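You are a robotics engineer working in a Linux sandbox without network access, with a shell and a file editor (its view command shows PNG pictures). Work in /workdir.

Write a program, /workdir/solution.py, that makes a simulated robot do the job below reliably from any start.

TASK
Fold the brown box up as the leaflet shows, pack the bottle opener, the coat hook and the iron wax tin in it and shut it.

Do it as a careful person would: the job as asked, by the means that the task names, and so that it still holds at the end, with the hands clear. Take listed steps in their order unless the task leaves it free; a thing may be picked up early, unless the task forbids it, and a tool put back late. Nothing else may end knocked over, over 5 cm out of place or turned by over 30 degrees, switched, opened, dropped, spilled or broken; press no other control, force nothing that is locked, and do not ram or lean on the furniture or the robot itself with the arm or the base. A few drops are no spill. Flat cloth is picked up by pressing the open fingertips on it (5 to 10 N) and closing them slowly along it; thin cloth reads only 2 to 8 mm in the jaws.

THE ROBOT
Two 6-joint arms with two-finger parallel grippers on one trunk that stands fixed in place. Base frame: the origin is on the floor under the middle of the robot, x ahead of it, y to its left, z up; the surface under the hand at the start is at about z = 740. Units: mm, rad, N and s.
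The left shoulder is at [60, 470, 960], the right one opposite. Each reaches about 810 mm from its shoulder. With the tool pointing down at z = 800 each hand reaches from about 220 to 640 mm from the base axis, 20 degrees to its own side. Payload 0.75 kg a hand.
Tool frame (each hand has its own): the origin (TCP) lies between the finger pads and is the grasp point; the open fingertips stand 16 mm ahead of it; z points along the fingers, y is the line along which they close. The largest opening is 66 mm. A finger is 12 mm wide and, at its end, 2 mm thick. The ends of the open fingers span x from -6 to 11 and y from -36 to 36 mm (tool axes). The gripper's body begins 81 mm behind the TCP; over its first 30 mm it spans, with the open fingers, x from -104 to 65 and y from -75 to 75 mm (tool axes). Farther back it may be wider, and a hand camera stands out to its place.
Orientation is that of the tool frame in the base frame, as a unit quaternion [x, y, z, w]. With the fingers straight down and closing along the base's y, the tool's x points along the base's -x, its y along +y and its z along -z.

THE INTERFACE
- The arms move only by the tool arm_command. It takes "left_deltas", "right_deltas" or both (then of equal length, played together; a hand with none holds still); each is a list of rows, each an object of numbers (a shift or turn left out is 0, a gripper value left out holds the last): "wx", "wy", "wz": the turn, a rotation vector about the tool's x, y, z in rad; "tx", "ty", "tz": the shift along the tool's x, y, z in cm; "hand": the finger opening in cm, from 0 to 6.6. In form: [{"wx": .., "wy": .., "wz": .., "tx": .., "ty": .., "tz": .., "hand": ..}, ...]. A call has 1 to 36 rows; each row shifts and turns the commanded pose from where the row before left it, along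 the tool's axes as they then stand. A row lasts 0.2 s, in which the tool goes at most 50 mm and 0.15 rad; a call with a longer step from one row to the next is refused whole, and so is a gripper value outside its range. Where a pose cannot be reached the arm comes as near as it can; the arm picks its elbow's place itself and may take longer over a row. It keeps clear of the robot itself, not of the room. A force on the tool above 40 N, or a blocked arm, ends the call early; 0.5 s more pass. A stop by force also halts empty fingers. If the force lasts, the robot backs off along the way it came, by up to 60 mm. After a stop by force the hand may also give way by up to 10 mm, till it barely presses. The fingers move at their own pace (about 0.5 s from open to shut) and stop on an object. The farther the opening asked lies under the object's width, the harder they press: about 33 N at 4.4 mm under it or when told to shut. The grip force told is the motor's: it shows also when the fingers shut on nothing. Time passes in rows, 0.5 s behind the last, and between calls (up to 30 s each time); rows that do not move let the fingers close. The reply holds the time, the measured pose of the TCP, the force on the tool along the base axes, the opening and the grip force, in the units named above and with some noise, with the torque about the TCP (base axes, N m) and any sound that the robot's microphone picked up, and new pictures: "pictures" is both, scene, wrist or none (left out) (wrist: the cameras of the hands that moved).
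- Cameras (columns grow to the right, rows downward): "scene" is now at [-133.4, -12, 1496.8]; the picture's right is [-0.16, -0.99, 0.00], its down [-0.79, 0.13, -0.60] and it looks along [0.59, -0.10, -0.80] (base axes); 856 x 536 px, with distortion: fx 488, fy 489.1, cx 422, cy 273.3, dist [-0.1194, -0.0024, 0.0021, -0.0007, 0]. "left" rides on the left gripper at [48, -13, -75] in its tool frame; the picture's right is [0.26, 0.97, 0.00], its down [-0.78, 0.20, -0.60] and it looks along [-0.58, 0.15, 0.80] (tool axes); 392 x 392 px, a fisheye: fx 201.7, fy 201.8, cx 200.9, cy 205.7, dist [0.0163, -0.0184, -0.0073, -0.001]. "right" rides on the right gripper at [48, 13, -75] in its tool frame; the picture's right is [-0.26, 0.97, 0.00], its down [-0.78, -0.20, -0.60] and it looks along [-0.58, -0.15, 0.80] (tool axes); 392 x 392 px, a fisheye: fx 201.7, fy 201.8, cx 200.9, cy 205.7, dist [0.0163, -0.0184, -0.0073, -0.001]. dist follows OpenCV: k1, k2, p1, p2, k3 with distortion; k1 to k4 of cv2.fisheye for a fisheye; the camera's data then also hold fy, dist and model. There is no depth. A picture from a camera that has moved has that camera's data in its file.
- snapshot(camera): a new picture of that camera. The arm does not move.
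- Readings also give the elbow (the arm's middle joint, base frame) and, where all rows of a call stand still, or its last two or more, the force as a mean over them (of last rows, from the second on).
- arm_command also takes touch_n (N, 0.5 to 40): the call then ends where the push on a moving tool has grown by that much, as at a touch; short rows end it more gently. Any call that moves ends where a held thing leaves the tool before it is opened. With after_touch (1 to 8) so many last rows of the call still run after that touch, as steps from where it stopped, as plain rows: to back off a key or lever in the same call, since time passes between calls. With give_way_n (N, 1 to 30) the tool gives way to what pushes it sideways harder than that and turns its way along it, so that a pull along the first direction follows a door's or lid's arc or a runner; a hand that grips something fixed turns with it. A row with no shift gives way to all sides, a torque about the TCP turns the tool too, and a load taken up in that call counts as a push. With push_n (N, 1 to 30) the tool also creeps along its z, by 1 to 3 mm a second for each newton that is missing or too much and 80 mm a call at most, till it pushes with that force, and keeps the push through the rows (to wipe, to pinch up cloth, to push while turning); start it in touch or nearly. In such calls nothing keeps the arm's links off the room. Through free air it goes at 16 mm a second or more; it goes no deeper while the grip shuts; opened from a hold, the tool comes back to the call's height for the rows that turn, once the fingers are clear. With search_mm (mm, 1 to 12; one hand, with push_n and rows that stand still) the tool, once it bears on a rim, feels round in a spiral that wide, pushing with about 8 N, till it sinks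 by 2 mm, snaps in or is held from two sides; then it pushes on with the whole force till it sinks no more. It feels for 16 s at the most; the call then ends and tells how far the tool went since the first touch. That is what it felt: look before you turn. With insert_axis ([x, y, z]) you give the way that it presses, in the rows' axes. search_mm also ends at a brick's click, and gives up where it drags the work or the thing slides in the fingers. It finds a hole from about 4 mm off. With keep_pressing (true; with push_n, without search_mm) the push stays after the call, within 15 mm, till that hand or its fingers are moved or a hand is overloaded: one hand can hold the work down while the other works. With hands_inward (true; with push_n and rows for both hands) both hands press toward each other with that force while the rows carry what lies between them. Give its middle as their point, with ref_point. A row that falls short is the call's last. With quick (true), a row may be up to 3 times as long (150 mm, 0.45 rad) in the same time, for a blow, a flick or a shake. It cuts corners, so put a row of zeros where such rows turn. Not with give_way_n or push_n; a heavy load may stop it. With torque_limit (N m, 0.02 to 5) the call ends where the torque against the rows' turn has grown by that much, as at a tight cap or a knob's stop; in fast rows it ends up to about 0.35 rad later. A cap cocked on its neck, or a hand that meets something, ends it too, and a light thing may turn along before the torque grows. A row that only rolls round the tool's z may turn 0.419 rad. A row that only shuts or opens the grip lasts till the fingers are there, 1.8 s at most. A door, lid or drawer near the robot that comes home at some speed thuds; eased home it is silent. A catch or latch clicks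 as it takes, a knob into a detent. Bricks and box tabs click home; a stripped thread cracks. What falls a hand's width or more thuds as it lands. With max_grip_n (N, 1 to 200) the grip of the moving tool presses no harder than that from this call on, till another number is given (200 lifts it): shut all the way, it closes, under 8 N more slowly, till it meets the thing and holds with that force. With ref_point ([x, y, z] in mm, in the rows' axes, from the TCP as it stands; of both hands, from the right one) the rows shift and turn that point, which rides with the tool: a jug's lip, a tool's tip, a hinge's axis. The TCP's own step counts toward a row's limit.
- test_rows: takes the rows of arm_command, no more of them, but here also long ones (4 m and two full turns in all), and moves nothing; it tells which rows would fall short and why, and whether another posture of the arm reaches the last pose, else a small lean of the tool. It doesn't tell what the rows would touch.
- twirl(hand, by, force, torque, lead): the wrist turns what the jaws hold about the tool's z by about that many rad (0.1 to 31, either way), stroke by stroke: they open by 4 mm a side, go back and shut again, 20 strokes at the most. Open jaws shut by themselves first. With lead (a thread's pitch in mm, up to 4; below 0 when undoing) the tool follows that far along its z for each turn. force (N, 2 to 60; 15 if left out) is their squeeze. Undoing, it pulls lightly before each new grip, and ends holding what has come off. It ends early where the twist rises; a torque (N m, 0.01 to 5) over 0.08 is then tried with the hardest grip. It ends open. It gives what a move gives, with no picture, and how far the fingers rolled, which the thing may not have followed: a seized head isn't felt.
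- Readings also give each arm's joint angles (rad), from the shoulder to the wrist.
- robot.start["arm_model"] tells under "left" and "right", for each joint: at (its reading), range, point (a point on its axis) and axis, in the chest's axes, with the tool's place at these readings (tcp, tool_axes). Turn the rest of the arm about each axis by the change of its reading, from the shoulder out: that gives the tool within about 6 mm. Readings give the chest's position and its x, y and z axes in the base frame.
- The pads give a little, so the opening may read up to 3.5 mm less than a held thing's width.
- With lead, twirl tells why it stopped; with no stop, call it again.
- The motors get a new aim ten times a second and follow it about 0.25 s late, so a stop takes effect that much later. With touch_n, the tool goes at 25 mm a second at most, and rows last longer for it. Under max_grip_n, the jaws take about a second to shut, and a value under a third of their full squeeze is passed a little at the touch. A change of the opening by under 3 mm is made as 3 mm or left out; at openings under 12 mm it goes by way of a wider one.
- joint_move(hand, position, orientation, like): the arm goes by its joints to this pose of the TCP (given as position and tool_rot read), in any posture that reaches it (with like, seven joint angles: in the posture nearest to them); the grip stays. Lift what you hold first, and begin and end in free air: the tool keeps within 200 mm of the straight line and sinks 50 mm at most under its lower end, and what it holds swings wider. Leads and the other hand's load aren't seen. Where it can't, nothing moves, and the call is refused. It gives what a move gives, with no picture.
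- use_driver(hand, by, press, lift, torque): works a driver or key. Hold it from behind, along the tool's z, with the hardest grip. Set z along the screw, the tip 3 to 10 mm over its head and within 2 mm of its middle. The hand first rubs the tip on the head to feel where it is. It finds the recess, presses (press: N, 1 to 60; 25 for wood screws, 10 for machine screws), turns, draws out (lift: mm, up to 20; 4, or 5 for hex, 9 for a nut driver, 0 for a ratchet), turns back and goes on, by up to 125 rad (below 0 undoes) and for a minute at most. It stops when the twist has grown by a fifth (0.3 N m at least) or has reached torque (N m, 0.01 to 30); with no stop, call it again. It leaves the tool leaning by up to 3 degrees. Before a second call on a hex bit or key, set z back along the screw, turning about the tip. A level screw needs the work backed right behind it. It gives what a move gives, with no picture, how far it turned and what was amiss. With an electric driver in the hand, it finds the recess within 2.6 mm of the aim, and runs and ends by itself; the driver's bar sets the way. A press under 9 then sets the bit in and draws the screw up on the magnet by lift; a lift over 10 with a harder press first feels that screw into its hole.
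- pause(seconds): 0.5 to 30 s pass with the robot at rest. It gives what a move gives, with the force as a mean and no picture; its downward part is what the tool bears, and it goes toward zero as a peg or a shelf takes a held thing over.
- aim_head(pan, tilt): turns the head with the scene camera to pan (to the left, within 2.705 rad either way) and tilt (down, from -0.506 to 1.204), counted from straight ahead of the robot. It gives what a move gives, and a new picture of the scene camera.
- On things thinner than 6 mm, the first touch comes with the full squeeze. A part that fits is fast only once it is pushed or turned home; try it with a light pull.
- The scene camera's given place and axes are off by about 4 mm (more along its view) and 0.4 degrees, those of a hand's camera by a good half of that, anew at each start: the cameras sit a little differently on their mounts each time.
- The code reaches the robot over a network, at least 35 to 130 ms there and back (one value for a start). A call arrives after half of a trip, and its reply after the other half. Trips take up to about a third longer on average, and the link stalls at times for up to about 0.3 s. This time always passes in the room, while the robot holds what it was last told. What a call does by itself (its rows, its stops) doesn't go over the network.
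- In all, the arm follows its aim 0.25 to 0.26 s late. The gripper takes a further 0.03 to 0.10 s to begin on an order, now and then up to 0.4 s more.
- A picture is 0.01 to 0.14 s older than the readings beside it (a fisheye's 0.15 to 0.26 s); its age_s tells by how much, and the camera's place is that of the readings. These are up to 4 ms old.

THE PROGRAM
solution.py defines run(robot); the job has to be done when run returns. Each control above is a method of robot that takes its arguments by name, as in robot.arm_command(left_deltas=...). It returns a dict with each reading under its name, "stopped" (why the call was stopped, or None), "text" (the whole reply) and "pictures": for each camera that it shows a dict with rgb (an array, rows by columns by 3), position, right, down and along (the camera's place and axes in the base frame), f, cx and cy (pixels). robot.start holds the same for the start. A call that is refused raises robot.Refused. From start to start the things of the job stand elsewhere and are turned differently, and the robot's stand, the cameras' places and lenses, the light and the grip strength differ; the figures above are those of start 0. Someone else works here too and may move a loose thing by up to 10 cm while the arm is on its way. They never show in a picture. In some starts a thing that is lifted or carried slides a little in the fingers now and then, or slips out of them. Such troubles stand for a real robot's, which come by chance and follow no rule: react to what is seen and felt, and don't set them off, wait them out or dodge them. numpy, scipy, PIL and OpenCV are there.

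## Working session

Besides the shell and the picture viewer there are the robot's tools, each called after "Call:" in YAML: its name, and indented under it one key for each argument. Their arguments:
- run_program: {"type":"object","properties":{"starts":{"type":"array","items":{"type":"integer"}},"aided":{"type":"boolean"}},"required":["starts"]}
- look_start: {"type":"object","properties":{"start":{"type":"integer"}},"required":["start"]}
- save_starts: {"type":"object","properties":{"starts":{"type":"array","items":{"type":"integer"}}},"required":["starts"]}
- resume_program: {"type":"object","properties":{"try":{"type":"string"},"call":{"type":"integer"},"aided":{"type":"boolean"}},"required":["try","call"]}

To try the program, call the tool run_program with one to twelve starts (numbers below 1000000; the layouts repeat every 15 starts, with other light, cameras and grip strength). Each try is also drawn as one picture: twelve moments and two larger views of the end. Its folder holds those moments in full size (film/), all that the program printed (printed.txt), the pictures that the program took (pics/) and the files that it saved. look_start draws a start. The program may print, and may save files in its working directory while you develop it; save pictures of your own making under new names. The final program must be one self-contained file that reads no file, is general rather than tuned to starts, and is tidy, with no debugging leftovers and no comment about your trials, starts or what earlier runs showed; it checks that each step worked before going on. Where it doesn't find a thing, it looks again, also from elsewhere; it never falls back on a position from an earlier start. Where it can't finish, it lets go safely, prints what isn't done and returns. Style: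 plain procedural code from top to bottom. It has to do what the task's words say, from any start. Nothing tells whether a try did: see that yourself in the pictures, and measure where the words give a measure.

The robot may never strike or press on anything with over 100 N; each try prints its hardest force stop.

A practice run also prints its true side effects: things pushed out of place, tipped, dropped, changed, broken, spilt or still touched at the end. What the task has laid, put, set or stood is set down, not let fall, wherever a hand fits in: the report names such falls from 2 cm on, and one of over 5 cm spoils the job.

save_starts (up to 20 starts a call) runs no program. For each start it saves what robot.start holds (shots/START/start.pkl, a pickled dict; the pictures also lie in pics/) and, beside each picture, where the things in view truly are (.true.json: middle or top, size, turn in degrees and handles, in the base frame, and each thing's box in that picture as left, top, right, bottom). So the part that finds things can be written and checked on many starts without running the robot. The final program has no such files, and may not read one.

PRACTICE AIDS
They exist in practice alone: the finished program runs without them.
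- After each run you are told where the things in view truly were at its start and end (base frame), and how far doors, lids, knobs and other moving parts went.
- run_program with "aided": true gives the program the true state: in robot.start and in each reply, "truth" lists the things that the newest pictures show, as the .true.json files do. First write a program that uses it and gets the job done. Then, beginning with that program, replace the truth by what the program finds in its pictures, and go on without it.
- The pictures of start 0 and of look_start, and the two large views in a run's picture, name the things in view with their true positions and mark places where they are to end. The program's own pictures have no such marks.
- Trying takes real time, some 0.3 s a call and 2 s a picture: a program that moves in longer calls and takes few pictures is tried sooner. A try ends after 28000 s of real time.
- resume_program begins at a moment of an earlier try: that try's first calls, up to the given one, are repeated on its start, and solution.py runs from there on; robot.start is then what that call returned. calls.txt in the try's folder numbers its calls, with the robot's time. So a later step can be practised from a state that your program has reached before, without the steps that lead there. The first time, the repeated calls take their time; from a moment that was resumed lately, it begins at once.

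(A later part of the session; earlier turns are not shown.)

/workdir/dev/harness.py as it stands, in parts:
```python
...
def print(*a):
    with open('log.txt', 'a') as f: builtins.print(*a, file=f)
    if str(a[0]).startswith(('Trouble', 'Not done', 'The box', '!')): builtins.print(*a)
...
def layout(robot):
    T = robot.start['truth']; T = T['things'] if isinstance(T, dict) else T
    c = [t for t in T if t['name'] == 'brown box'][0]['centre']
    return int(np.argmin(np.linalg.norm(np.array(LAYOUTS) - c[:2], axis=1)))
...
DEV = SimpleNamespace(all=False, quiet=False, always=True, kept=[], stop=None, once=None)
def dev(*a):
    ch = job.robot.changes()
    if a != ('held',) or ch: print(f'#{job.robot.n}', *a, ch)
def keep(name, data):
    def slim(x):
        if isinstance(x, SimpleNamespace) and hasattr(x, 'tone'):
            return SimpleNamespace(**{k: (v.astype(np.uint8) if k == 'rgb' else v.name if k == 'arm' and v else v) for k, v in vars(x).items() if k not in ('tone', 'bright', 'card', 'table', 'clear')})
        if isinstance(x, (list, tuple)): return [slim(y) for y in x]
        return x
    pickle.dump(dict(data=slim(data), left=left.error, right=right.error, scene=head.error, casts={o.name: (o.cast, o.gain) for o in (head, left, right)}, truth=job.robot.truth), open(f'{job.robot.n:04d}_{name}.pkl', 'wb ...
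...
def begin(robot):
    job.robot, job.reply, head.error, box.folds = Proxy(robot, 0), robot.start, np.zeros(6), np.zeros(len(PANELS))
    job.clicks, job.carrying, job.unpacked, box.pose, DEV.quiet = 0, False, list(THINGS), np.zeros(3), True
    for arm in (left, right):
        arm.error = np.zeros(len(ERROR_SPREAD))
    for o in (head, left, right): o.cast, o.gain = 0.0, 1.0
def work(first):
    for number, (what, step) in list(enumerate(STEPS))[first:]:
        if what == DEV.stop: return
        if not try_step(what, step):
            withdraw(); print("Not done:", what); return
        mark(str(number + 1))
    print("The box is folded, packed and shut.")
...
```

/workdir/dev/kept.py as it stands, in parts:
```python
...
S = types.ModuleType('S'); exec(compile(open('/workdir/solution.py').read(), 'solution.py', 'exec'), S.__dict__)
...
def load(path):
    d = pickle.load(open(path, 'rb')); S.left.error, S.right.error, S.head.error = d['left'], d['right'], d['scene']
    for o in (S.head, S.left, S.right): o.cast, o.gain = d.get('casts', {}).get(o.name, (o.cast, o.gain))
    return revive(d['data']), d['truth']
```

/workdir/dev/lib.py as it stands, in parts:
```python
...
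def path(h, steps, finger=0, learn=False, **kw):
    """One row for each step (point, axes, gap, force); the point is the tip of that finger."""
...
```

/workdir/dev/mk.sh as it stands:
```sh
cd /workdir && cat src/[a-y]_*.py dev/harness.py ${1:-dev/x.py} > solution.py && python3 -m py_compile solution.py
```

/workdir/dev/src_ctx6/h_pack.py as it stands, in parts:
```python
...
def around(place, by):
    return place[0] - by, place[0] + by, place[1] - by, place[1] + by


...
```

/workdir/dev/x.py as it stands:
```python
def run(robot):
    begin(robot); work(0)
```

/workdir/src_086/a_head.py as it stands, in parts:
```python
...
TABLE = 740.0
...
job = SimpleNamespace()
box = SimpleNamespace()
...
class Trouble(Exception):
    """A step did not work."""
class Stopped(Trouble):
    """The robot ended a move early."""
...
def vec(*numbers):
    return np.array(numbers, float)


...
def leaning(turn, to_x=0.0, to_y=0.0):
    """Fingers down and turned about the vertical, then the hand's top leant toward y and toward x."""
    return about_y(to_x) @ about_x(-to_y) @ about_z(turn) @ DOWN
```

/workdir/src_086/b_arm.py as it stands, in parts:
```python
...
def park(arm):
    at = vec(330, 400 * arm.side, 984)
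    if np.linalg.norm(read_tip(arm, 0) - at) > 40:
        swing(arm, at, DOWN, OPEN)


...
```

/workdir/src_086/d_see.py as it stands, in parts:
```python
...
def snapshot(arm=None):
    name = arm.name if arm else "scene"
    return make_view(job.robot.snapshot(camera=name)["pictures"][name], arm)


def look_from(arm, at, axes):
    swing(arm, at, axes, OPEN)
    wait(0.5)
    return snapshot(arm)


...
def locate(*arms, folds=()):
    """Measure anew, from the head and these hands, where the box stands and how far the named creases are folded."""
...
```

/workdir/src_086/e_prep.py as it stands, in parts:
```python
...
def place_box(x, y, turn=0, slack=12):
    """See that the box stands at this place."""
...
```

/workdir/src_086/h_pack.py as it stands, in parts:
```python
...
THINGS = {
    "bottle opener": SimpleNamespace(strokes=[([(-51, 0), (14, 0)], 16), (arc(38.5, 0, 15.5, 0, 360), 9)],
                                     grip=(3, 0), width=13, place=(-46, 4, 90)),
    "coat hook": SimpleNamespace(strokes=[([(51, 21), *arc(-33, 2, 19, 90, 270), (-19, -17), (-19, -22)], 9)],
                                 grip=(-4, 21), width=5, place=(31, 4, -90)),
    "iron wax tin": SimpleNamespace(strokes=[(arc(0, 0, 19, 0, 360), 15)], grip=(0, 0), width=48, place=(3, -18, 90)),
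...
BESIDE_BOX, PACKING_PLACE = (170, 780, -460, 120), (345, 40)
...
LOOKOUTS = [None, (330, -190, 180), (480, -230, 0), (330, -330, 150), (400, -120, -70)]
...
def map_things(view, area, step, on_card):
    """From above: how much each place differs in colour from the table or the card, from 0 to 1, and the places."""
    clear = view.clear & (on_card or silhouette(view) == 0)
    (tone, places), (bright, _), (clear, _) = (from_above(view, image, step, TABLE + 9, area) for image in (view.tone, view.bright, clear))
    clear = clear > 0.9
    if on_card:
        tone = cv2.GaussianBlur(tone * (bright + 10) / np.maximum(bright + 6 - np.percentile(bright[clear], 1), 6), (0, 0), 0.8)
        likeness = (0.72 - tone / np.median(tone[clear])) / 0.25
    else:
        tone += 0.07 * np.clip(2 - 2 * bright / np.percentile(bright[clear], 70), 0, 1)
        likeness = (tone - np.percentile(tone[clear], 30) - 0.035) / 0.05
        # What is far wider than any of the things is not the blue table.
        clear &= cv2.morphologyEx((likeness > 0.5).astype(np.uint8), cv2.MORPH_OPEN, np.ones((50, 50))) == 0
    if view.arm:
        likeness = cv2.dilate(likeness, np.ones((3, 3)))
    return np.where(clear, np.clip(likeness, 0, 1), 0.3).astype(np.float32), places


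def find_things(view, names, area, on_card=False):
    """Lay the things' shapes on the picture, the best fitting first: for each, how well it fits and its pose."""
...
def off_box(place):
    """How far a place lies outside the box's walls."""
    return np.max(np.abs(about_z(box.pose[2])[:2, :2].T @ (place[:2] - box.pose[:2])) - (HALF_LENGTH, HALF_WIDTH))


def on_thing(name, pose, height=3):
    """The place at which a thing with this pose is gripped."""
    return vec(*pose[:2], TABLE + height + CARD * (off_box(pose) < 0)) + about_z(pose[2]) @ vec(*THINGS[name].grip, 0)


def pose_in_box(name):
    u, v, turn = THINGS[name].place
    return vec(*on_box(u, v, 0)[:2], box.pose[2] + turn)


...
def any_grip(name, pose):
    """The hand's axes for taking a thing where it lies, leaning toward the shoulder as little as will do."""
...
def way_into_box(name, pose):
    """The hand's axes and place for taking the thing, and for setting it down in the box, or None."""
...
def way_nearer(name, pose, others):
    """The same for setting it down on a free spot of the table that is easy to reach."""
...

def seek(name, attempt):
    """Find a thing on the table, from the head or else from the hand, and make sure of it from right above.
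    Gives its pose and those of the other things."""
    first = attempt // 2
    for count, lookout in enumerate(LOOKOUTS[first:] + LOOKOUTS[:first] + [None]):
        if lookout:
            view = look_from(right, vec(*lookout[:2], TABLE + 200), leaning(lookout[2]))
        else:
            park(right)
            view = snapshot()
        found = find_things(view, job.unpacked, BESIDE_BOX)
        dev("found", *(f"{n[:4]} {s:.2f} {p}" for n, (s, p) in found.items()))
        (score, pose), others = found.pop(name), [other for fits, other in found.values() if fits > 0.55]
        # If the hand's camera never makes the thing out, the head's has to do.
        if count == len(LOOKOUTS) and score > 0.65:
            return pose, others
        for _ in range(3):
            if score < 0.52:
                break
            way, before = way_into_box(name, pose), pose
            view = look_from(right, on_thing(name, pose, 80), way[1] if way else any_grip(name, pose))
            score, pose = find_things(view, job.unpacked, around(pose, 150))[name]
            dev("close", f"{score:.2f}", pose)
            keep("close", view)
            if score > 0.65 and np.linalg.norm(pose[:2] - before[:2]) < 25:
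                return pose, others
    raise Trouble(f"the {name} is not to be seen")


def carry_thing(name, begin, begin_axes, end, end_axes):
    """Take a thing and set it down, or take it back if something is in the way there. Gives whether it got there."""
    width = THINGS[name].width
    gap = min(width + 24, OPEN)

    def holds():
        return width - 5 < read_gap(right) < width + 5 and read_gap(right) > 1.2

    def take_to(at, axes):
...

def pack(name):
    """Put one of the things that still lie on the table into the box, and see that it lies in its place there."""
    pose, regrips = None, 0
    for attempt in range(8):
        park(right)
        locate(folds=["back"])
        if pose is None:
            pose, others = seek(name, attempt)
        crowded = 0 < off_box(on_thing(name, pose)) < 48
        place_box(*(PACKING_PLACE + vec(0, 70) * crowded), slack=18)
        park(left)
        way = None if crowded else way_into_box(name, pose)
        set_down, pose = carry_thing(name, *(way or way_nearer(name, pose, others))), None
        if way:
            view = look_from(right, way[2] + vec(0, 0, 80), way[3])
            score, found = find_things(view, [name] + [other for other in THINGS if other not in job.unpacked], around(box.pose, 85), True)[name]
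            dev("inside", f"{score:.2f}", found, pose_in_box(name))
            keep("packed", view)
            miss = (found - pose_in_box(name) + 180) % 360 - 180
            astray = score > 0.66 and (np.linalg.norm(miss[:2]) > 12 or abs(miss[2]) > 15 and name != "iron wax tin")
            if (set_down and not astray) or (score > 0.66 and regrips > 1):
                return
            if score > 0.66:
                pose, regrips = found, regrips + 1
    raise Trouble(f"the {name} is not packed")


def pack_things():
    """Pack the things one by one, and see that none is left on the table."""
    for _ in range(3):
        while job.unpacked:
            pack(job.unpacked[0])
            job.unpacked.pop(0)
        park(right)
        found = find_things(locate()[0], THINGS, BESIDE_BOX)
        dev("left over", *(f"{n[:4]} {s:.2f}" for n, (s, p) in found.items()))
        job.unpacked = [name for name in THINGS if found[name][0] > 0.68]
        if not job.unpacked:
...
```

View /workdir/pics/closes.png

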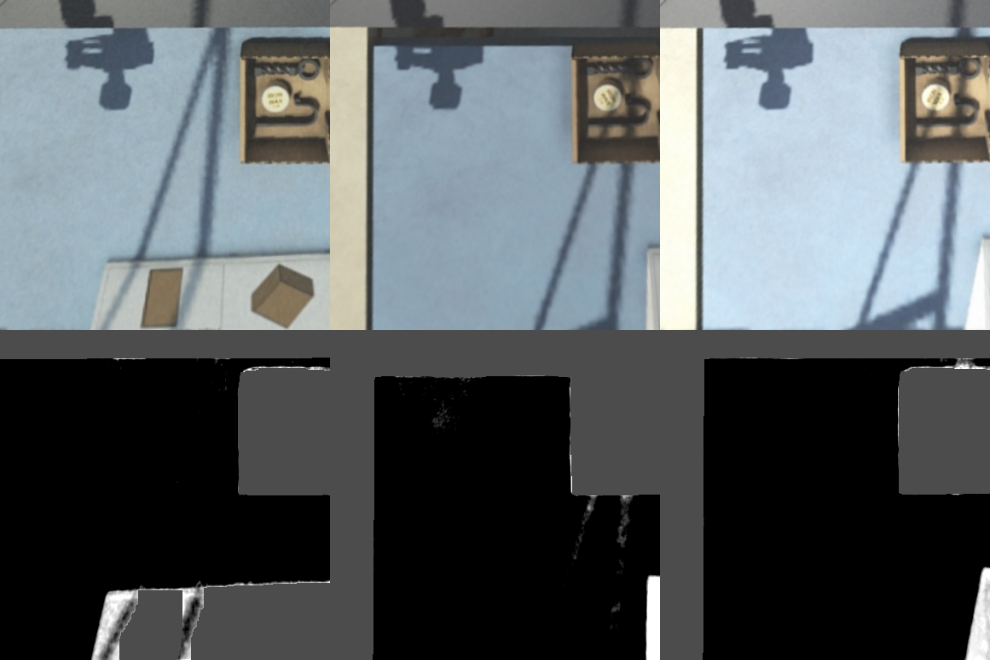

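```bash
cd /workdir; cat dev/things_eval.py; python3 - <<'E'
import pickle,glob
for f in sorted(glob.glob('/workdir/runs/086_start1046/0[67]*.pkl'))[-12:]:
    T=pickle.load(open(f,'rb'))['truth']; print(f[-16:],T['iron wax tin']['centre'],T['iron wax tin'].get('yaw'))
E
sed -n '688,699p' runs/086_start1046/calls.txt
```

```text
"""Scores of true and false detections on all kept close views and head views."""
import sys,glob,json,os,re; sys.path.insert(0,'/workdir/dev')
from kept import *
from multiprocessing import Pool
cv2.setNumThreads(1); S.DEV.blur=float(os.environ.get('BL',0.8))
def setbox(b):
    S.box.pose=S.vec(b['centre'][0]+2.2,b['centre'][1]-1.7,b['yaw']+.4); S.box.folds=np.zeros(len(S.PANELS))
    S.set_folds({'near':90,'far':90,'front':90,'top':90,'inner':90,'back':38,'flap':58,'near wing':90,'far wing':90,**{f'{a} {b} ear':90 for a in ('near','far') for b in ('front','back')}})
def one(d):
    out=[]; reset()
    f=sorted(glob.glob(d+'/*survey_right.pkl'))
    if not f: return out
    (views,_),_=load(f[-1]); S.balance(views[:1]); S.balance(views[1:])
    log=open(d+'/log.txt').read()
    heads=[f'{d}/{int(n):04d}_seen.pkl' for n in re.findall(r'#(\d+) found',log)]
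    heads=[h for h in heads if os.path.exists(h)][:3]
    for f in sorted(glob.glob(d+'/*close.pkl'))[:4]+heads+sorted(glob.glob(d+'/*packed.pkl')):
        v,T=load(f); setbox(T['brown box']); kind=f.split('_')[-1][:-4]
        if kind=='seen': v=v[0][0]
        ins=[n for n in S.THINGS if n in T and S.off_box(S.vec(*T[n]['centre'][:2]))<0]
        on=[n for n in S.THINGS if n in T and n not in ins]
        if kind=='close':
            tip=S.true_pose(S.right,v.q); at=tip[0]+tip[1]@S.fingertip(0,0)
            n=min(on or ins,key=lambda n:np.linalg.norm(at[:2]-T[n]['centre'][:2])); sets=[([m for m in on if m!=n]+[n],S.around(S.vec(*T[n]['centre'][:2]),150),False)]
            sets+=[([k for k in S.THINGS if k!=m]+[m],sets[0][1],False) for m in S.THINGS if m!=n]
        elif kind=='seen': sets=[(on,S.BESIDE_BOX,False)]+[(on+[m],S.BESIDE_BOX,False) for m in ins]
        else: sets=[(ins,S.around(S.box.pose,85),True)]+[(ins+[m],S.around(S.box.pose,85),True) for m in on]
        for k,(names,area,card) in enumerate(sets):
            r=S.find_things(v,names,area,card)
            for n in (names if k==0 and kind!='close' else names[-1:]):
                s,p=r[n]; e=p[:2]-T[n]['centre'][:2]-S.vec(4,1); dy=(p[2]-T[n]['yaw']+180)%360-180
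                ok=np.linalg.norm(e)<16 and (abs(dy)<12 or 'tin' in n)
                if k==0 or not ok: out.append((kind,n,k==0,ok,float(s),*e,dy,f[14:]))
    return out
if __name__=='__main__':
    R=sum(Pool(os.cpu_count()).map(one,sorted(glob.glob('/workdir/runs/07[678]_start*')+glob.glob('/workdir/runs/08[2-9]_start*'))),[])
    np.set_printoptions(precision=2,suppress=True)
    for kind in ('seen','close','packed'):
        for n in S.THINGS:
            t=[r for r in R if r[0]==kind and r[1]==n and r[2] and r[3]]; m=[r for r in R if r[0]==kind and r[1]==n and r[2] and not r[3]]; f=[r for r in R if r[0]==kind and r[1]==n and not r[2]]
            print(kind,n[:6],len(t),'true',np.percentile([r[4] for r in t],[0,5,50]),'sd',np.std([r[5:8] for r in t],0),'false',np.percentile([r[4] for r in f] or [0],[50,95,100]),min(t,key=lambda r:r[4])[-1],'MISSED',[(round(r[4],2),r[-1]) for r in m][:3])
46/0661_seen.pkl [593.0, -215.0, 749.0] 67.0
6/0665_close.pkl [593.0, -215.0, 749.0] 67.0
/0681_packed.pkl [593.0, -215.0, 749.0] 67.0
46/0684_seen.pkl [593.0, -215.0, 749.0] 67.0
6/0688_close.pkl [593.0, -215.0, 749.0] 67.0
/0699_packed.pkl [530.0, -173.0, 749.0] 63.0
46/0702_seen.pkl [530.0, -173.0, 749.0] 63.0
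6/0706_close.pkl [530.0, -173.0, 749.0] 63.0
/0722_packed.pkl [339.0, 25.0, 752.0] 154.0
46/0725_seen.pkl [339.0, 25.0, 752.0] 154.0
46/0727_seen.pkl [339.0, 25.0, 752.0] 154.0
46/0765_seen.pkl [339.0, 24.0, 752.0] 154.0
688 1267.4 s snapshot
689 1268.5 s arm_command
690 1269.6 s arm_command
691 1271.0 s arm_command
692 1272.6 s arm_command
693 1274.2 s pause
694 1275.4 s arm_command
695 1276.4 s pause
696 1277.6 s arm_command
697 1285.5 s arm_command
698 1286.6 s pause
699 1286.7 s snapshot
```

```bash
cd /workdir; cat > /tmp/left.py <<'E'
import sys; sys.path.insert(0,'/workdir/dev')
from things_eval import *
def two(d):
    log=open(d+'/log.txt').read(); out=[]
    for n in re.findall(r'#(\d+) left over',log):
        v,T=load(f'{d}/{int(n):04d}_seen.pkl'); S.box.pose,S.box.folds=v[1],v[2]
        r=S.find_things(v[0][0],S.THINGS,S.BESIDE_BOX); k=max(r,key=lambda k:r[k][0]); out.append((round(float(r[k][0]),2),k[:4],r[k][1].round().tolist(),d[14:]))
    return out
if __name__=='__main__':
    R=sorted(sum(Pool(8).map(two,glob.glob('/workdir/runs/08[2-9]_start*')),[]),reverse=True); print(*R[:6],sep='\n')
E
python3 /tmp/left.py; python3 - <<'E'
def sub(p,a,b):
    s=open(p).read(); assert s.count(a)==1,(p,a,s.count(a)); open(p,'w').write(s.replace(a,b))
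sub('/workdir/src/h_pack.py','''        # What is far wider than any of the things is not the blue table.
        clear &= cv2.morphologyEx((likeness > 0.5).astype(np.uint8), cv2.MORPH_OPEN, np.ones((50, 50))) == 0
''','''        # What is far wider than any of the things is something else, such as the leaflet.
        other = cv2.morphologyEx((likeness > 0.5).astype(np.uint8), cv2.MORPH_CLOSE, np.ones((7, 7)))
        clear &= cv2.dilate(cv2.erode(other, np.ones((51, 51))), np.ones((65, 65))) == 0
''')
E
sh dev/mk.sh; python3 /tmp/left.py; python3 dev/things_eval.py | cut -c1-260
```

```text
(0.59, 'bott', [708.0, -270.0, 160.0], '086_start2000')
(0.53, 'iron', [641.0, -48.0, 312.0], '083_start1049')
(0.48, 'bott', [683.0, 110.0, 171.0], '086_start2003')
(0.46, 'bott', [708.0, -40.0, 172.0], '083_start1000')
(0.46, 'bott', [671.0, 116.0, 162.0], '083_start11')
(0.44, 'bott', [278.0, -446.0, 187.0], '086_start2002')
(0.62, 'bott', [708.0, -270.0, 160.0], '086_start2000')
(0.52, 'iron', [641.0, -49.0, 312.0], '083_start1049')
(0.48, 'bott', [683.0, 110.0, 171.0], '086_start2003')
(0.46, 'bott', [671.0, 116.0, 162.0], '083_start11')
(0.45, 'bott', [730.0, -42.0, 170.0], '083_start1000')
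(0.45, 'bott', [287.0, -446.0, 187.0], '086_start2002')
seen bottle 35 true [0.61 0.77 0.91] sd [2.3  2.12 0.62] false [0.44 0.48 0.68] 078_start37/0591_seen.pkl MISSED []
seen coat h 83 true [0.61 0.67 0.8 ] sd [2.74 2.66 1.99] false [0.31 0.37 0.38] 082_start1029/0673_seen.pkl MISSED []
seen iron w 105 true [0.56 0.71 0.81] sd [ 3.12  2.09 96.57] false [0. 0. 0.] 082_start1053/0648_seen.pkl MISSED []
close bottle 43 true [0.86 0.9  0.97] sd [2.66 2.27 0.74] false [0.26 0.47 0.5 ] 083_start1000/0592_close.pkl MISSED []
close coat h 65 true [0.69 0.73 0.88] sd [3.19 2.52 0.89] false [0.21 0.33 0.41] 082_start1049/0670_close.pkl MISSED []
close iron w 39 true [0.74 0.87 0.93] sd [ 2.77  2.18 77.8 ] false [0.15 0.51 0.55] 082_start1052/0696_close.pkl MISSED []
packed bottle 122 true [0.54 0.58 0.88] sd [3.28 2.09 2.5 ] false [0. 0. 0.] 076_start16/0791_packed.pkl MISSED [(0.69, '083_start1017/0650_packed.pkl'), (0.57, '083_start1017/0673_packed.pkl')]
packed coat h 81 true [0.66 0.75 0.81] sd [2.9  2.36 0.58] false [0.13 0.35 0.43] 086_start2004/0702_packed.pkl MISSED []
packed iron w 40 true [0.66 0.73 0.81] sd [ 2.46  2.79 96.52] false [0.14 0.62 0.69] 082_start1013/0705_packed.pkl MISSED []
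```

```bash
cd /workdir; sed -i 's/cv2.MORPH_CLOSE, np.ones((7, 7)))/cv2.MORPH_CLOSE, np.ones((15, 15)))/' src/h_pack.py; sh dev/mk.sh; python3 /tmp/left.py; sed -i "s/,min(t,key=lambda r:r\[4\])\[-1\],'MISSED'/,min(t,key=lambda r:r[4])[-1],[(round(r[4],2),r[-1]) for r in sorted(f,key=lambda r:-r[4])[:2]],'MISSED'/" dev/things_eval.py; python3 dev/things_eval.py | cut -c1-300
```

```text
(0.48, 'bott', [683.0, 110.0, 171.0], '086_start2003')
(0.46, 'bott', [671.0, 116.0, 162.0], '083_start11')
(0.45, 'bott', [287.0, -446.0, 187.0], '086_start2002')
(0.44, 'bott', [290.0, -444.0, 187.0], '083_start1049')
(0.44, 'bott', [288.0, -444.0, 187.0], '083_start1000')
(0.43, 'bott', [666.0, 110.0, 163.0], '086_start1046')
seen bottle 35 true [0.61 0.77 0.91] sd [2.3  2.12 0.62] false [0.44 0.48 0.68] 078_start37/0591_seen.pkl [(0.68, '077_start24/0566_seen.pkl'), (0.66, '082_start1029/0673_seen.pkl')] MISSED []
seen coat h 83 true [0.61 0.67 0.8 ] sd [2.74 2.66 1.99] false [0.21 0.37 0.37] 082_start1029/0673_seen.pkl [(0.37, '083_start1000/0646_seen.pkl'), (0.37, '082_start40/0653_seen.pkl')] MISSED []
seen iron w 105 true [0.56 0.71 0.81] sd [ 3.12  2.09 96.57] false [0. 0. 0.] 082_start1053/0648_seen.pkl [] MISSED []
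close bottle 43 true [0.86 0.9  0.97] sd [2.66 2.27 0.74] false [0.27 0.47 0.5 ] 083_start1000/0592_close.pkl [(0.5, '082_start1013/0649_close.pkl'), (0.49, '078_start38/0668_close.pkl')] MISSED []
close coat h 65 true [0.69 0.73 0.88] sd [3.19 2.52 0.89] false [0.21 0.33 0.41] 082_start1049/0670_close.pkl [(0.41, '082_start1052/0639_close.pkl'), (0.35, '083_start1032/0603_close.pkl')] MISSED []
close iron w 39 true [0.74 0.87 0.93] sd [ 2.77  2.18 77.8 ] false [0.15 0.46 0.53] 082_start1052/0696_close.pkl [(0.53, '076_start17/0593_close.pkl'), (0.53, '082_start1052/0639_close.pkl')] MISSED []
packed bottle 122 true [0.54 0.58 0.88] sd [3.28 2.09 2.5 ] false [0. 0. 0.] 076_start16/0791_packed.pkl [] MISSED [(0.69, '083_start1017/0650_packed.pkl'), (0.57, '083_start1017/0673_packed.pkl')]
packed coat h 81 true [0.66 0.75 0.81] sd [2.9  2.36 0.58] false [0.13 0.35 0.43] 086_start2004/0702_packed.pkl [(0.43, '083_start1035/0619_packed.pkl'), (0.38, '086_start1017/0594_packed.pkl')] MISSED []
packed iron w 40 true [0.66 0.73 0.81] sd [ 2.46  2.79 96.52] false [0.14 0.62 0.69] 082_start1013/0705_packed.pkl [(0.69, '082_start1013/0682_packed.pkl'), (0.69, '083_start1035/0642_packed.pkl')] MISSED []
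```

```bash
cd /workdir; python3 - <<'E'
p='src/h_pack.py'; s=open(p).read()
a=s.index('def seek(name, attempt):'); b=s.index('def carry_thing(')
s=s[:a]+'''def look_inside(name, axes):
    """How well the hand's camera makes the thing out in the box, and its pose there."""
    view = look_from(right, on_thing(name, pose_in_box(name), 83), axes)
    keep("packed", view)
    return find_things(view, [name] + [other for other in THINGS if other not in job.unpacked], around(box.pose, 85), True)[name]


def in_place(name, pose):
    miss = (pose - pose_in_box(name) + 180) % 360 - 180
    return off_box(pose) < 0 and np.linalg.norm(miss[:2]) < 12 and (abs(miss[2]) < 15 or name == "iron wax tin")


def seek(name, attempt):
    """Find a thing on the table, from the head or else from the hand, and make sure of it from right above.
    Gives its pose and those of the other things."""
    first = attempt // 2
    for lookout in LOOKOUTS[first:] + LOOKOUTS[:first]:
        if lookout:
            view = look_from(right, vec(*lookout[:2], TABLE + 200), leaning(lookout[2]))
        else:
            park(right)
            view = snapshot()
        found = find_things(view, job.unpacked, BESIDE_BOX)
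        dev("found", *(f"{n[:4]} {s:.2f} {p}" for n, (s, p) in found.items()))
        (score, pose), others = found.pop(name), [other for fits, other in found.values() if fits > 0.55]
        if not lookout:
            from_head = score, pose
        for _ in range(3):
            if score < 0.52:
                break
            way, before = way_into_box(name, pose), pose
            view = look_from(right, on_thing(name, pose, 80), way[1] if way else any_grip(name, pose))
            score, pose = find_things(view, job.unpacked, around(pose, 150))[name]
            dev("close", f"{score:.2f}", pose)
            keep("close", view)
            if score > 0.65 and np.linalg.norm(pose[:2] - before[:2]) < 25:
                return pose, others
    # It may lie in the box by now. If not, the head's picture alone has to do.
    for score, pose in (look_inside(name, any_grip(name, pose_in_box(name))), from_head):
        if score > 0.65:
            return pose, others
    raise Trouble(f"the {name} is not to be seen")


'''+s[b:]
a=s.index('def pack(name):')
s=s[:a]+'''def pack(name):
    """Put a thing into the box, and see that it lies in its place there."""
    pose, regrips = None, 0
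    for attempt in range(8):
        park(right)
        locate(folds=["back"])
        if pose is None:
            pose, others = seek(name, attempt)
            if in_place(name, pose):
                return
        crowded = 0 < off_box(on_thing(name, pose)) < 48
        place_box(*(PACKING_PLACE + vec(0, 70) * crowded), slack=18)
        park(left)
        way = None if crowded else way_into_box(name, pose)
        set_down, pose = carry_thing(name, *(way or way_nearer(name, pose, others))), None
        if way:
            score, found = look_inside(name, way[3])
            dev("inside", f"{score:.2f}", found, pose_in_box(name))
            if score > 0.66 and regrips < 2 and not in_place(name, found):
                pose, regrips = found, regrips + 1
            elif set_down or score > 0.66:
                return
    raise Trouble(f"the {name} is not packed")


def pack_things():
    """Pack the things one by one. Then look over the table, and see to whatever still seems to lie there."""
    for checking in (False, True):
        if checking:
            park(right)
            view = locate()[0]
            dev("left over", *(f"{n[:4]} {find_things(view, [n], BESIDE_BOX)[n][0]:.2f}" for n in THINGS))
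            job.unpacked = [name for name in THINGS if find_things(view, [name], BESIDE_BOX)[name][0] > 0.6]
        while job.unpacked:
            pack(job.unpacked[0])
            job.unpacked.pop(0)
'''
open(p,'w').write(s)
E
sh dev/mk.sh
```

```text
(no output)
```

```bash
cd /workdir; cat dev/disturb.py; python3 dev/disturb.py 2>&1 | tail -20; python3 - <<'E'
import sys; sys.path.insert(0,'/workdir/dev')
from kept import *
np.set_printoptions(precision=2,suppress=True)
v,T=load('runs/086_start1046/0684_seen.pkl'); S.box.pose=v[1]; S.box.folds=v[2]
w=S.way_into_box('iron wax tin',S.vec(594.5,-214,56)); print(w[0],w[1])
E
```

```text
import sys,glob,pickle,re,numpy as np
for d in sorted(sum((glob.glob('/workdir/runs/'+a) for a in sys.argv[1:]),[])):
    last={}; out=[]
    for f in sorted(glob.glob(d+'/0*.pkl')+glob.glob(d+'/1*.pkl')):
        T=pickle.load(open(f,'rb'))['truth']
        for n in ('bottle opener','coat hook','iron wax tin'):
            if n in T:
                c=np.array(T[n]['centre'])
                if n in last and np.linalg.norm(c-last[n])>4 and c[2]<750.5: out.append((f.split('/')[-1][:-4],n[:4],last[n][:2].tolist(),c[:2].tolist()))
                last[n]=c
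    log=open(d+'/log.txt').read()
    print(d[14:],out,re.findall(r'gripped ([\d.]+)',log),re.findall(r' set ([\d.]+)',log))
[ 594.5 -214.   743. ] [[ 1.    0.    0.05]
 [ 0.   -1.   -0.  ]
 [ 0.05  0.   -1.  ]]
```

```bash
cd /workdir; python3 dev/disturb.py '07[678]_*' '08[2-6]_*' | grep -v "^\S* \[\] " | cut -c1-230; grep -c "gripped 0.0" runs/07[678]_*/log.txt runs/08*/log.txt | grep -v ":0"
```

```text
076_start16 [('0773_seen', 'coat', [578.0, -239.0], [498.0, -193.0])] ['15.5', '4.6', '4.5', '47.6'] ['15.5', '4.5', '4.5', '47.6']
077_start21 [('0595_seen', 'coat', [636.0, -250.0], [535.0, -315.0])] ['15.4', '4.3', '4.3', '46.4'] ['15.4', '4.3', '4.3', '46.4']
077_start26 [('0721_seen', 'coat', [531.0, -126.0], [379.0, -254.0])] ['15.6', '4.4', '4.4', '46.9'] ['15.6', '4.4', '4.4', '46.6']
077_start28 [('0581_seen', 'coat', [646.0, -157.0], [384.0, -257.0])] ['15.6', '4.4', '4.5', '47.2'] ['15.6', '4.4', '4.4', '47.2']
078_start31 [('0612_seen', 'coat', [578.0, -239.0], [501.0, -193.0])] ['15.5', '4.5', '4.4', '46.6'] ['15.5', '4.4', '4.4', '46.6']
078_start38 [('0642_seen', 'coat', [643.0, -240.0], [531.0, -255.0])] ['15.6', '4.6', '4.4', '47.3'] ['15.6', '4.4', '4.4', '47.3']
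082_start1013 [('0664_seen', 'coat', [643.0, -240.0], [529.0, -253.0])] ['15.6', '4.8', '4.5', '47.4'] ['15.6', '4.5', '4.5', '47.4']
082_start1028 [('0773_seen', 'coat', [643.0, -240.0], [533.0, -253.0])] ['15.6', '4.5', '4.3', '46.4'] ['15.6', '4.3', '4.3', '46.4']
083_start1046 [('0894_seen', 'coat', [531.0, -126.0], [381.0, -250.0])] ['15.5', '4.5', '4.5', '47.7'] ['15.5', '4.5', '4.5', '46.7']
083_start11 [('0770_seen', 'coat', [531.0, -126.0], [375.0, -257.0])] ['15.8', '4.5', '4.5', '47.8'] ['15.8', '4.5', '4.5', '47.8']
086_start1017 [('0617_seen', 'coat', [582.0, -328.0], [350.0, -279.0])] ['15.5', '4.3', '4.3', '47.3'] ['15.5', '4.3', '4.3', '47.3']
086_start1046 [('0661_seen', 'coat', [531.0, -126.0], [381.0, -254.0]), ('0699_packed', 'iron', [593.0, -215.0], [530.0, -173.0])] ['15.5', '4.5', '4.5', '0.0', '46.7'] ['15.5', '4.5', '4.5', '46.6']
086_start2001 [('0583_seen', 'coat', [636.0, -250.0], [539.0, -312.0])] ['15.6', '4.6', '4.6', '47.5'] ['15.6', '4.6', '4.6', '47.5']
086_start2003 [('0631_seen', 'coat', [643.0, -240.0], [533.0, -249.0])] ['15.4', '4.8', '4.5', '47.3'] ['15.4', '4.5', '4.2', '47.3']
runs/086_start1046/log.txt:1
```

```bash
cd /workdir; cat > dev/faults.py <<'E'
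FAULTS = {0: ('abort',), 1: ('drop', 'bottle opener', 0.35), 2: ('drop', 'coat hook', 0.9), 3: ('drop', 'iron wax tin', 0.6),
          4: ('moved', 'pack', 2, (40, 60, 3)), 6: ('moved', 'fold_over', 6, (45, -50, -3)), 9: ('moved', 'lock_front', 1, (-40, 55, 3)),
          10: ('moved', 'bend_lid', 1, (50, -40, 4)), 13: ('moved', 'shut_lid', 1, (35, -50, 3)), 14: ('moved', 'fold_ears', 1, (-50, -40, 3))}
_place_box, _send, _send_both = place_box, send, send_both
def place_box(*a, **k):
    _place_box(*a, **k)
    f = DEV.fault
    if f and f[0] == 'moved' and traceback.extract_stack()[-2].name == f[1]:
        DEV.count += 1
        if DEV.count == f[2]: box.pose += f[3]; DEV.fault = None; print('FAULT', f)
def send(arm, rows, **k):
    f = DEV.fault
    if f and f[0] == 'drop' and job.carrying and job.unpacked[0] == f[1] and traceback.extract_stack()[-2].name == 'swing':
        rows[int(f[2] * len(rows))]['hand'] = 6.6; rows[-1]['hand'] = 0.0; rows += [{}] * 6; DEV.fault = None; print('FAULT', f)
    _send(arm, rows, **k)
def send_both(*a):
    if DEV.fault == ('abort',) and traceback.extract_stack()[-2].name == 'tuck_lid':
        DEV.fault = None; print('FAULT abort'); raise Stopped('abort')
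    _send_both(*a)
def run(robot):
    DEV.fault, DEV.count = FAULTS.get(layout(robot)), 0
    begin(robot); work(0)
E
sh dev/mk.sh dev/faults.py; python3 -c "print([(s,s%15) for s in (2010,2011,2012,2013,2014,2016,2019,2020,2023,2024)])"
```

```text
[(2010, 0), (2011, 1), (2012, 2), (2013, 3), (2014, 4), (2016, 6), (2019, 9), (2020, 10), (2023, 13), (2024, 14)]
```

Call:
run_program:
  starts: [2010,2011,2012,2013,2014,2016,2019,2020,2023,2024]
  aided: true

```text
start 2010: the program ran to its end; ended at 1406 s after 776 calls; force stops 0; side effects: none; picture: runs/087_start2010/film.png
truly, at the start (base frame, mm): brown box middle [433.0, 9.0, 741.0], turned -1.0 degrees; bottle opener middle [263.0, -197.0, 748.0], turned 95.0 degrees; brown box inside top [433.0, 11.0, 743.0], turned -1.0 degrees; coat hook middle [492.0, -203.0, 749.0], turned 150.0 degrees; iron wax tin middle [345.0, -226.0, 749.0], turned 75.0 degrees; brown box left side middle [317.0, 11.0, 741.0], turned to 0.0 degrees (shut 90.0, open 0.0); brown box inner wall middle [431.0, -147.0, 741.0], turned to -0.0 degrees (shut 90.0, open 0.0); brown box left back ear middle [318.0, 111.0, 741.0], turned to 0.0 degrees (shut 90.0, open 0.0); brown box left front ear middle [316.0, -92.0, 741.0], turned to -0.0 degrees (shut 90.0, open 0.0); brown box wall top middle [431.0, -120.0, 741.0], turned to -0.0 degrees (shut 90.0, open 0.0); brown box back wall middle [434.0, 111.0, 741.0], turned to -0.0 degrees (shut 90.0, open 0.0); brown box front wall middle [432.0, -92.0, 741.0], turned to -0.0 degrees (shut 90.0, open 0.0); brown box right side middle [549.0, 8.0, 741.0], turned to 0.0 degrees (shut 90.0, open 0.0); brown box left lid wing middle [329.0, 211.0, 741.0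], turned to 0.0 degrees (shut 90.0, open 0.0); brown box right front ear middle [548.0, -94.0, 741.0], turned to -0.0 degrees (shut 90.0, open 0.0); brown box lid middle [435.0, 207.0, 741.0], turned to 0.0 degrees (shut 90.0, open 0.0)
truly, at the end (base frame, mm): brown box middle [342.0, 39.0, 741.0], turned 0.0 degrees; bottle opener middle [295.0, 41.0, 751.0], turned 90.0 degrees; brown box inside top [342.0, 40.0, 743.0], turned 0.0 degrees; coat hook middle [368.0, 41.0, 752.0], turned -90.0 degrees; iron wax tin middle [340.0, 20.0, 752.0], turned 165.0 degrees; brown box back wall middle [342.0, 116.0, 766.0], turned to 87.6 degrees (shut 90.0, open 0.0); brown box left back ear middle [278.0, 112.0, 766.0], turned to 89.8 degrees (shut 90.0, open 0.0); brown box right back ear middle [406.0, 111.0, 766.0], turned to 90.3 degrees (shut 90.0, open 0.0); brown box lid middle [342.0, 46.0, 789.0], turned to 93.9 degrees (shut 90.0, open 0.0); scrap tray middle [377.0, -730.0, 752.0], turned -90.0 degrees; brown box wall top middle [341.0, -35.0, 791.0], turned to 81.8 degrees (shut 90.0, open 0.0); brown box left lid wing middle [255.0, 43.0, 770.0], turned to 90.5 degrees (shut 90.0, open 0.0); brown box front wall middle [341.0, -38.0, 766.0], turned to 89.5 degrees (shut 90.0, open 0.0); brown box right lid wing middle [428.0, 43.0, 770.0], turned to 91.1 degrees (shut 90.0, open 0.0); brown box left side middle [250.0, 39.0, 766.0], turned to 89.5 degrees (shut 90.0, open 0.0); brown box inner wall middle [341.0, -31.0, 767.0], turned to 97.3 degrees (shut 90.0, open 0.0)
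truly, parts that move: brown box left side turns from 90 (shut) to 0 (open) degrees: 0 at the start, 0 to 146.1 on the way, 89.5 at the end; brown box inner wall turns from 90 (shut) to 0 (open) degrees: -0 at the start, -1.4 to 106.4 on the way, 97.3 at the end; brown box left back ear turns from 90 (shut) to 0 (open) degrees: 0 at the start, -23.3 to 157.6 on the way, 89.8 at the end; brown box left front ear turns from 90 (shut) to 0 (open) degrees: -0 at the start, -22.9 to 147.7 on the way, 89.6 at the end; brown box wall top turns from 90 (shut) to 0 (open) degrees: -0 at the start, -0.2 to 98.3 on the way, 81.8 at the end; brown box back wall turns from 90 (shut) to 0 (open) degrees: -0 at the start, -0.7 to 90.6 on the way, 87.6 at the end; brown box front wall turns from 90 (shut) to 0 (open) degrees: -0 at the start, -0.8 to 90.6 on the way, 89.5 at the end; brown box right side turns from 90 (shut) to 0 (open) degrees: 0 at the start, 0 to 147.7 on the way, 89.7 at the end
Trouble in shutting the lid: abort
The box is folded, packed and shut.

start 2011: the program ran to its end; ended at 1350 s after 725 calls; force stops 0; side effects: opener was dropped, not set down; picture: runs/087_start2011/film.png
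truly, at the start (base frame, mm): brown box middle [424.0, 103.0, 741.0], turned 31.0 degrees; bottle opener middle [426.0, -146.0, 748.0], turned -125.0 degrees; brown box inside top [423.0, 105.0, 743.0], turned 31.0 degrees; coat hook middle [578.0, -239.0, 749.0], turned -35.0 degrees; iron wax tin middle [378.0, -281.0, 749.0], turned 72.0 degrees; brown box left side middle [324.0, 44.0, 741.0], turned to 0.0 degrees (shut 90.0, open 0.0); brown box left front ear middle [377.0, -44.0, 741.0], turned to -0.0 degrees (shut 90.0, open 0.0); brown box left back ear middle [273.0, 130.0, 741.0], turned to 0.0 degrees (shut 90.0, open 0.0); brown box back wall middle [372.0, 190.0, 741.0], turned to -0.0 degrees (shut 90.0, open 0.0); brown box front wall middle [476.0, 16.0, 741.0], turned to -0.0 degrees (shut 90.0, open 0.0); brown box wall top middle [490.0, -8.0, 741.0], turned to -0.0 degrees (shut 90.0, open 0.0); brown box left lid wing middle [230.0, 221.0, 741.0], turned to 0.0 degrees (shut 90.0, open 0.0); brown box inner wall middle [504.0, -31.0, 741.0], turned to -0.0 degrees (shut 90.0, open 0.0); brown box lid middle [323.0, 273.0, 741.0], turned to -0.0 degrees (shut 90.0, open 0.0); brown box right side middle [524.0, 163.0, 741.0], turned to 0.0 degrees (shut 90.0, open 0.0); brown box right back ear middle [472.0, 249.0, 741.0], turned to 0.0 degrees (shut 90.0, open 0.0)
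truly, at the end (base frame, mm): brown box middle [345.0, 39.0, 741.0], turned 0.0 degrees; bottle opener middle [394.0, -69.0, 748.0], turned 179.0 degrees; brown box inside top [345.0, 41.0, 743.0], turned 0.0 degrees; coat hook middle [578.0, -239.0, 749.0], turned -35.0 degrees; iron wax tin middle [378.0, -281.0, 749.0], turned 72.0 degrees; brown box lid flap middle [346.0, 261.0, 884.0], turned to 58.2 degrees (shut 90.0, open 0.0); brown box lid middle [345.0, 209.0, 818.0], turned to 0.2 degrees (shut 90.0, open 0.0); brown box left lid wing middle [258.0, 200.0, 835.0], turned to 90.4 degrees (shut 90.0, open 0.0); brown box right lid wing middle [433.0, 199.0, 835.0], turned to 87.0 degrees (shut 90.0, open 0.0); brown box back wall middle [345.0, 135.0, 757.0], turned to 39.4 degrees (shut 90.0, open 0.0); brown box left back ear middle [281.0, 111.0, 766.0], turned to 93.2 degrees (shut 90.0, open 0.0); brown box right back ear middle [410.0, 111.0, 767.0], turned to 92.6 degrees (shut 90.0, open 0.0); scrap tray middle [477.0, -680.0, 752.0], turned -90.0 degrees; brown box wall top middle [345.0, -34.0, 791.0], turned to 80.2 degrees (shut 90.0, open 0.0); brown box front wall middle [345.0, -38.0, 766.0], turned to 89.5 degrees (shut 90.0, open 0.0); brown box inner wall middle [345.0, -31.0, 768.0], turned to 98.9 degrees (shut 90.0, open 0.0)
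truly, parts that move: brown box left side turns from 90 (shut) to 0 (open) degrees: 0 at the start, 0 to 146.6 on the way, 89.1 at the end; brown box left front ear turns from 90 (shut) to 0 (open) degrees: -0 at the start, -24.8 to 147.8 on the way, 89.6 at the end; brown box left back ear turns from 90 (shut) to 0 (open) degrees: 0 at the start, -25.2 to 158.3 on the way, 93.2 at the end; brown box back wall turns from 90 (shut) to 0 (open) degrees: -0 at the start, -0.9 to 85.9 on the way, 39.4 at the end; brown box front wall turns from 90 (shut) to 0 (open) degrees: -0 at the start, -1.1 to 90.7 on the way, 89.5 at the end; brown box wall top turns from 90 (shut) to 0 (open) degrees: -0 at the start, -0.1 to 98.4 on the way, 80.2 at the end; brown box left lid wing turns from 90 (shut) to 0 (open) degrees: 0 at the start, 0 to 156.2 on the way, 90.4 at the end; brown box inner wall turns from 90 (shut) to 0 (open) degrees: -0 at the start, -1 to 108.6 on the way, 98.9 at the end
Trouble in packing the things: the bottle opener is not to be seen
Trouble in packing the things: the bottle opener is not to be seen
Trouble in packing the things: the bottle opener is not to be seen
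Trouble in packing the things: the bottle opener is not to be seen
Trouble in packing the things: the bottle opener is not to be seen
Trouble in packing the things: the bottle opener is not to be seen
Not done: packing the things

start 2012: the program ran to its end; ended at 1591 s after 835 calls; force stops 0; side effects: coat hook was dropped, not set down; picture: runs/087_start2012/film.png
truly, at the start (base frame, mm): brown box middle [448.0, 73.0, 741.0], turned -21.0 degrees; bottle opener middle [345.0, -273.0, 748.0], turned -87.0 degrees; brown box inside top [448.0, 75.0, 743.0], turned -21.0 degrees; coat hook middle [528.0, -336.0, 749.0], turned 5.0 degrees; iron wax tin middle [459.0, -231.0, 749.0], turned 28.0 degrees; brown box left side middle [339.0, 114.0, 741.0], turned to 0.0 degrees (shut 90.0, open 0.0); brown box left front ear middle [303.0, 18.0, 741.0], turned to -0.0 degrees (shut 90.0, open 0.0); brown box left back ear middle [375.0, 208.0, 741.0], turned to 0.0 degrees (shut 90.0, open 0.0); brown box front wall middle [412.0, -22.0, 741.0], turned to -0.0 degrees (shut 90.0, open 0.0); brown box wall top middle [402.0, -48.0, 741.0], turned to -0.0 degrees (shut 90.0, open 0.0); brown box back wall middle [483.0, 168.0, 741.0], turned to -0.0 degrees (shut 90.0, open 0.0); brown box inner wall middle [392.0, -73.0, 741.0], turned to 0.0 degrees (shut 90.0, open 0.0); brown box right front ear middle [520.0, -64.0, 741.0], turned to -0.0 degrees (shut 90.0, open 0.0); brown box left lid wing middle [420.0, 298.0, 741.0], turned to 0.0 degrees (shut 90.0, open 0.0); brown box right side middle [556.0, 32.0, 741.0], turned to 0.0 degrees (shut 90.0, open 0.0); brown box lid middle [518.0, 257.0, 741.0], turned to 0.0 degrees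 (shut 90.0, open 0.0)
truly, at the end (base frame, mm): brown box middle [304.0, 51.0, 741.0], turned 1.0 degrees; bottle opener middle [235.0, 41.0, 751.0], turned 78.0 degrees; brown box inside top [304.0, 52.0, 743.0], turned 1.0 degrees; coat hook middle [339.0, 26.0, 752.0], turned -68.0 degrees; iron wax tin middle [459.0, -231.0, 749.0], turned 28.0 degrees; brown box lid flap middle [301.0, 290.0, 864.0], turned to 57.7 degrees (shut 90.0, open 0.0); brown box right lid wing middle [388.0, 223.0, 824.0], turned to 92.1 degrees (shut 90.0, open 0.0); brown box lid middle [302.0, 229.0, 806.0], turned to -1.0 degrees (shut 90.0, open 0.0); brown box left lid wing middle [215.0, 221.0, 824.0], turned to 90.3 degrees (shut 90.0, open 0.0); brown box back wall middle [303.0, 148.0, 755.0], turned to 33.0 degrees (shut 90.0, open 0.0); brown box right back ear middle [367.0, 123.0, 766.0], turned to 92.5 degrees (shut 90.0, open 0.0); brown box left back ear middle [238.0, 127.0, 767.0], turned to 83.3 degrees (shut 90.0, open 0.0); brown box right side middle [396.0, 52.0, 766.0], turned to 89.2 degrees (shut 90.0, open 0.0); brown box wall top middle [304.0, -23.0, 791.0], turned to 80.6 degrees (shut 90.0, open 0.0); brown box left side middle [212.0, 50.0, 766.0], turned to 88.6 degrees (shut 90.0, open 0.0); brown box front wall middle [304.0, -26.0, 766.0], turned to 89.5 degrees (shut 90.0, open 0.0)
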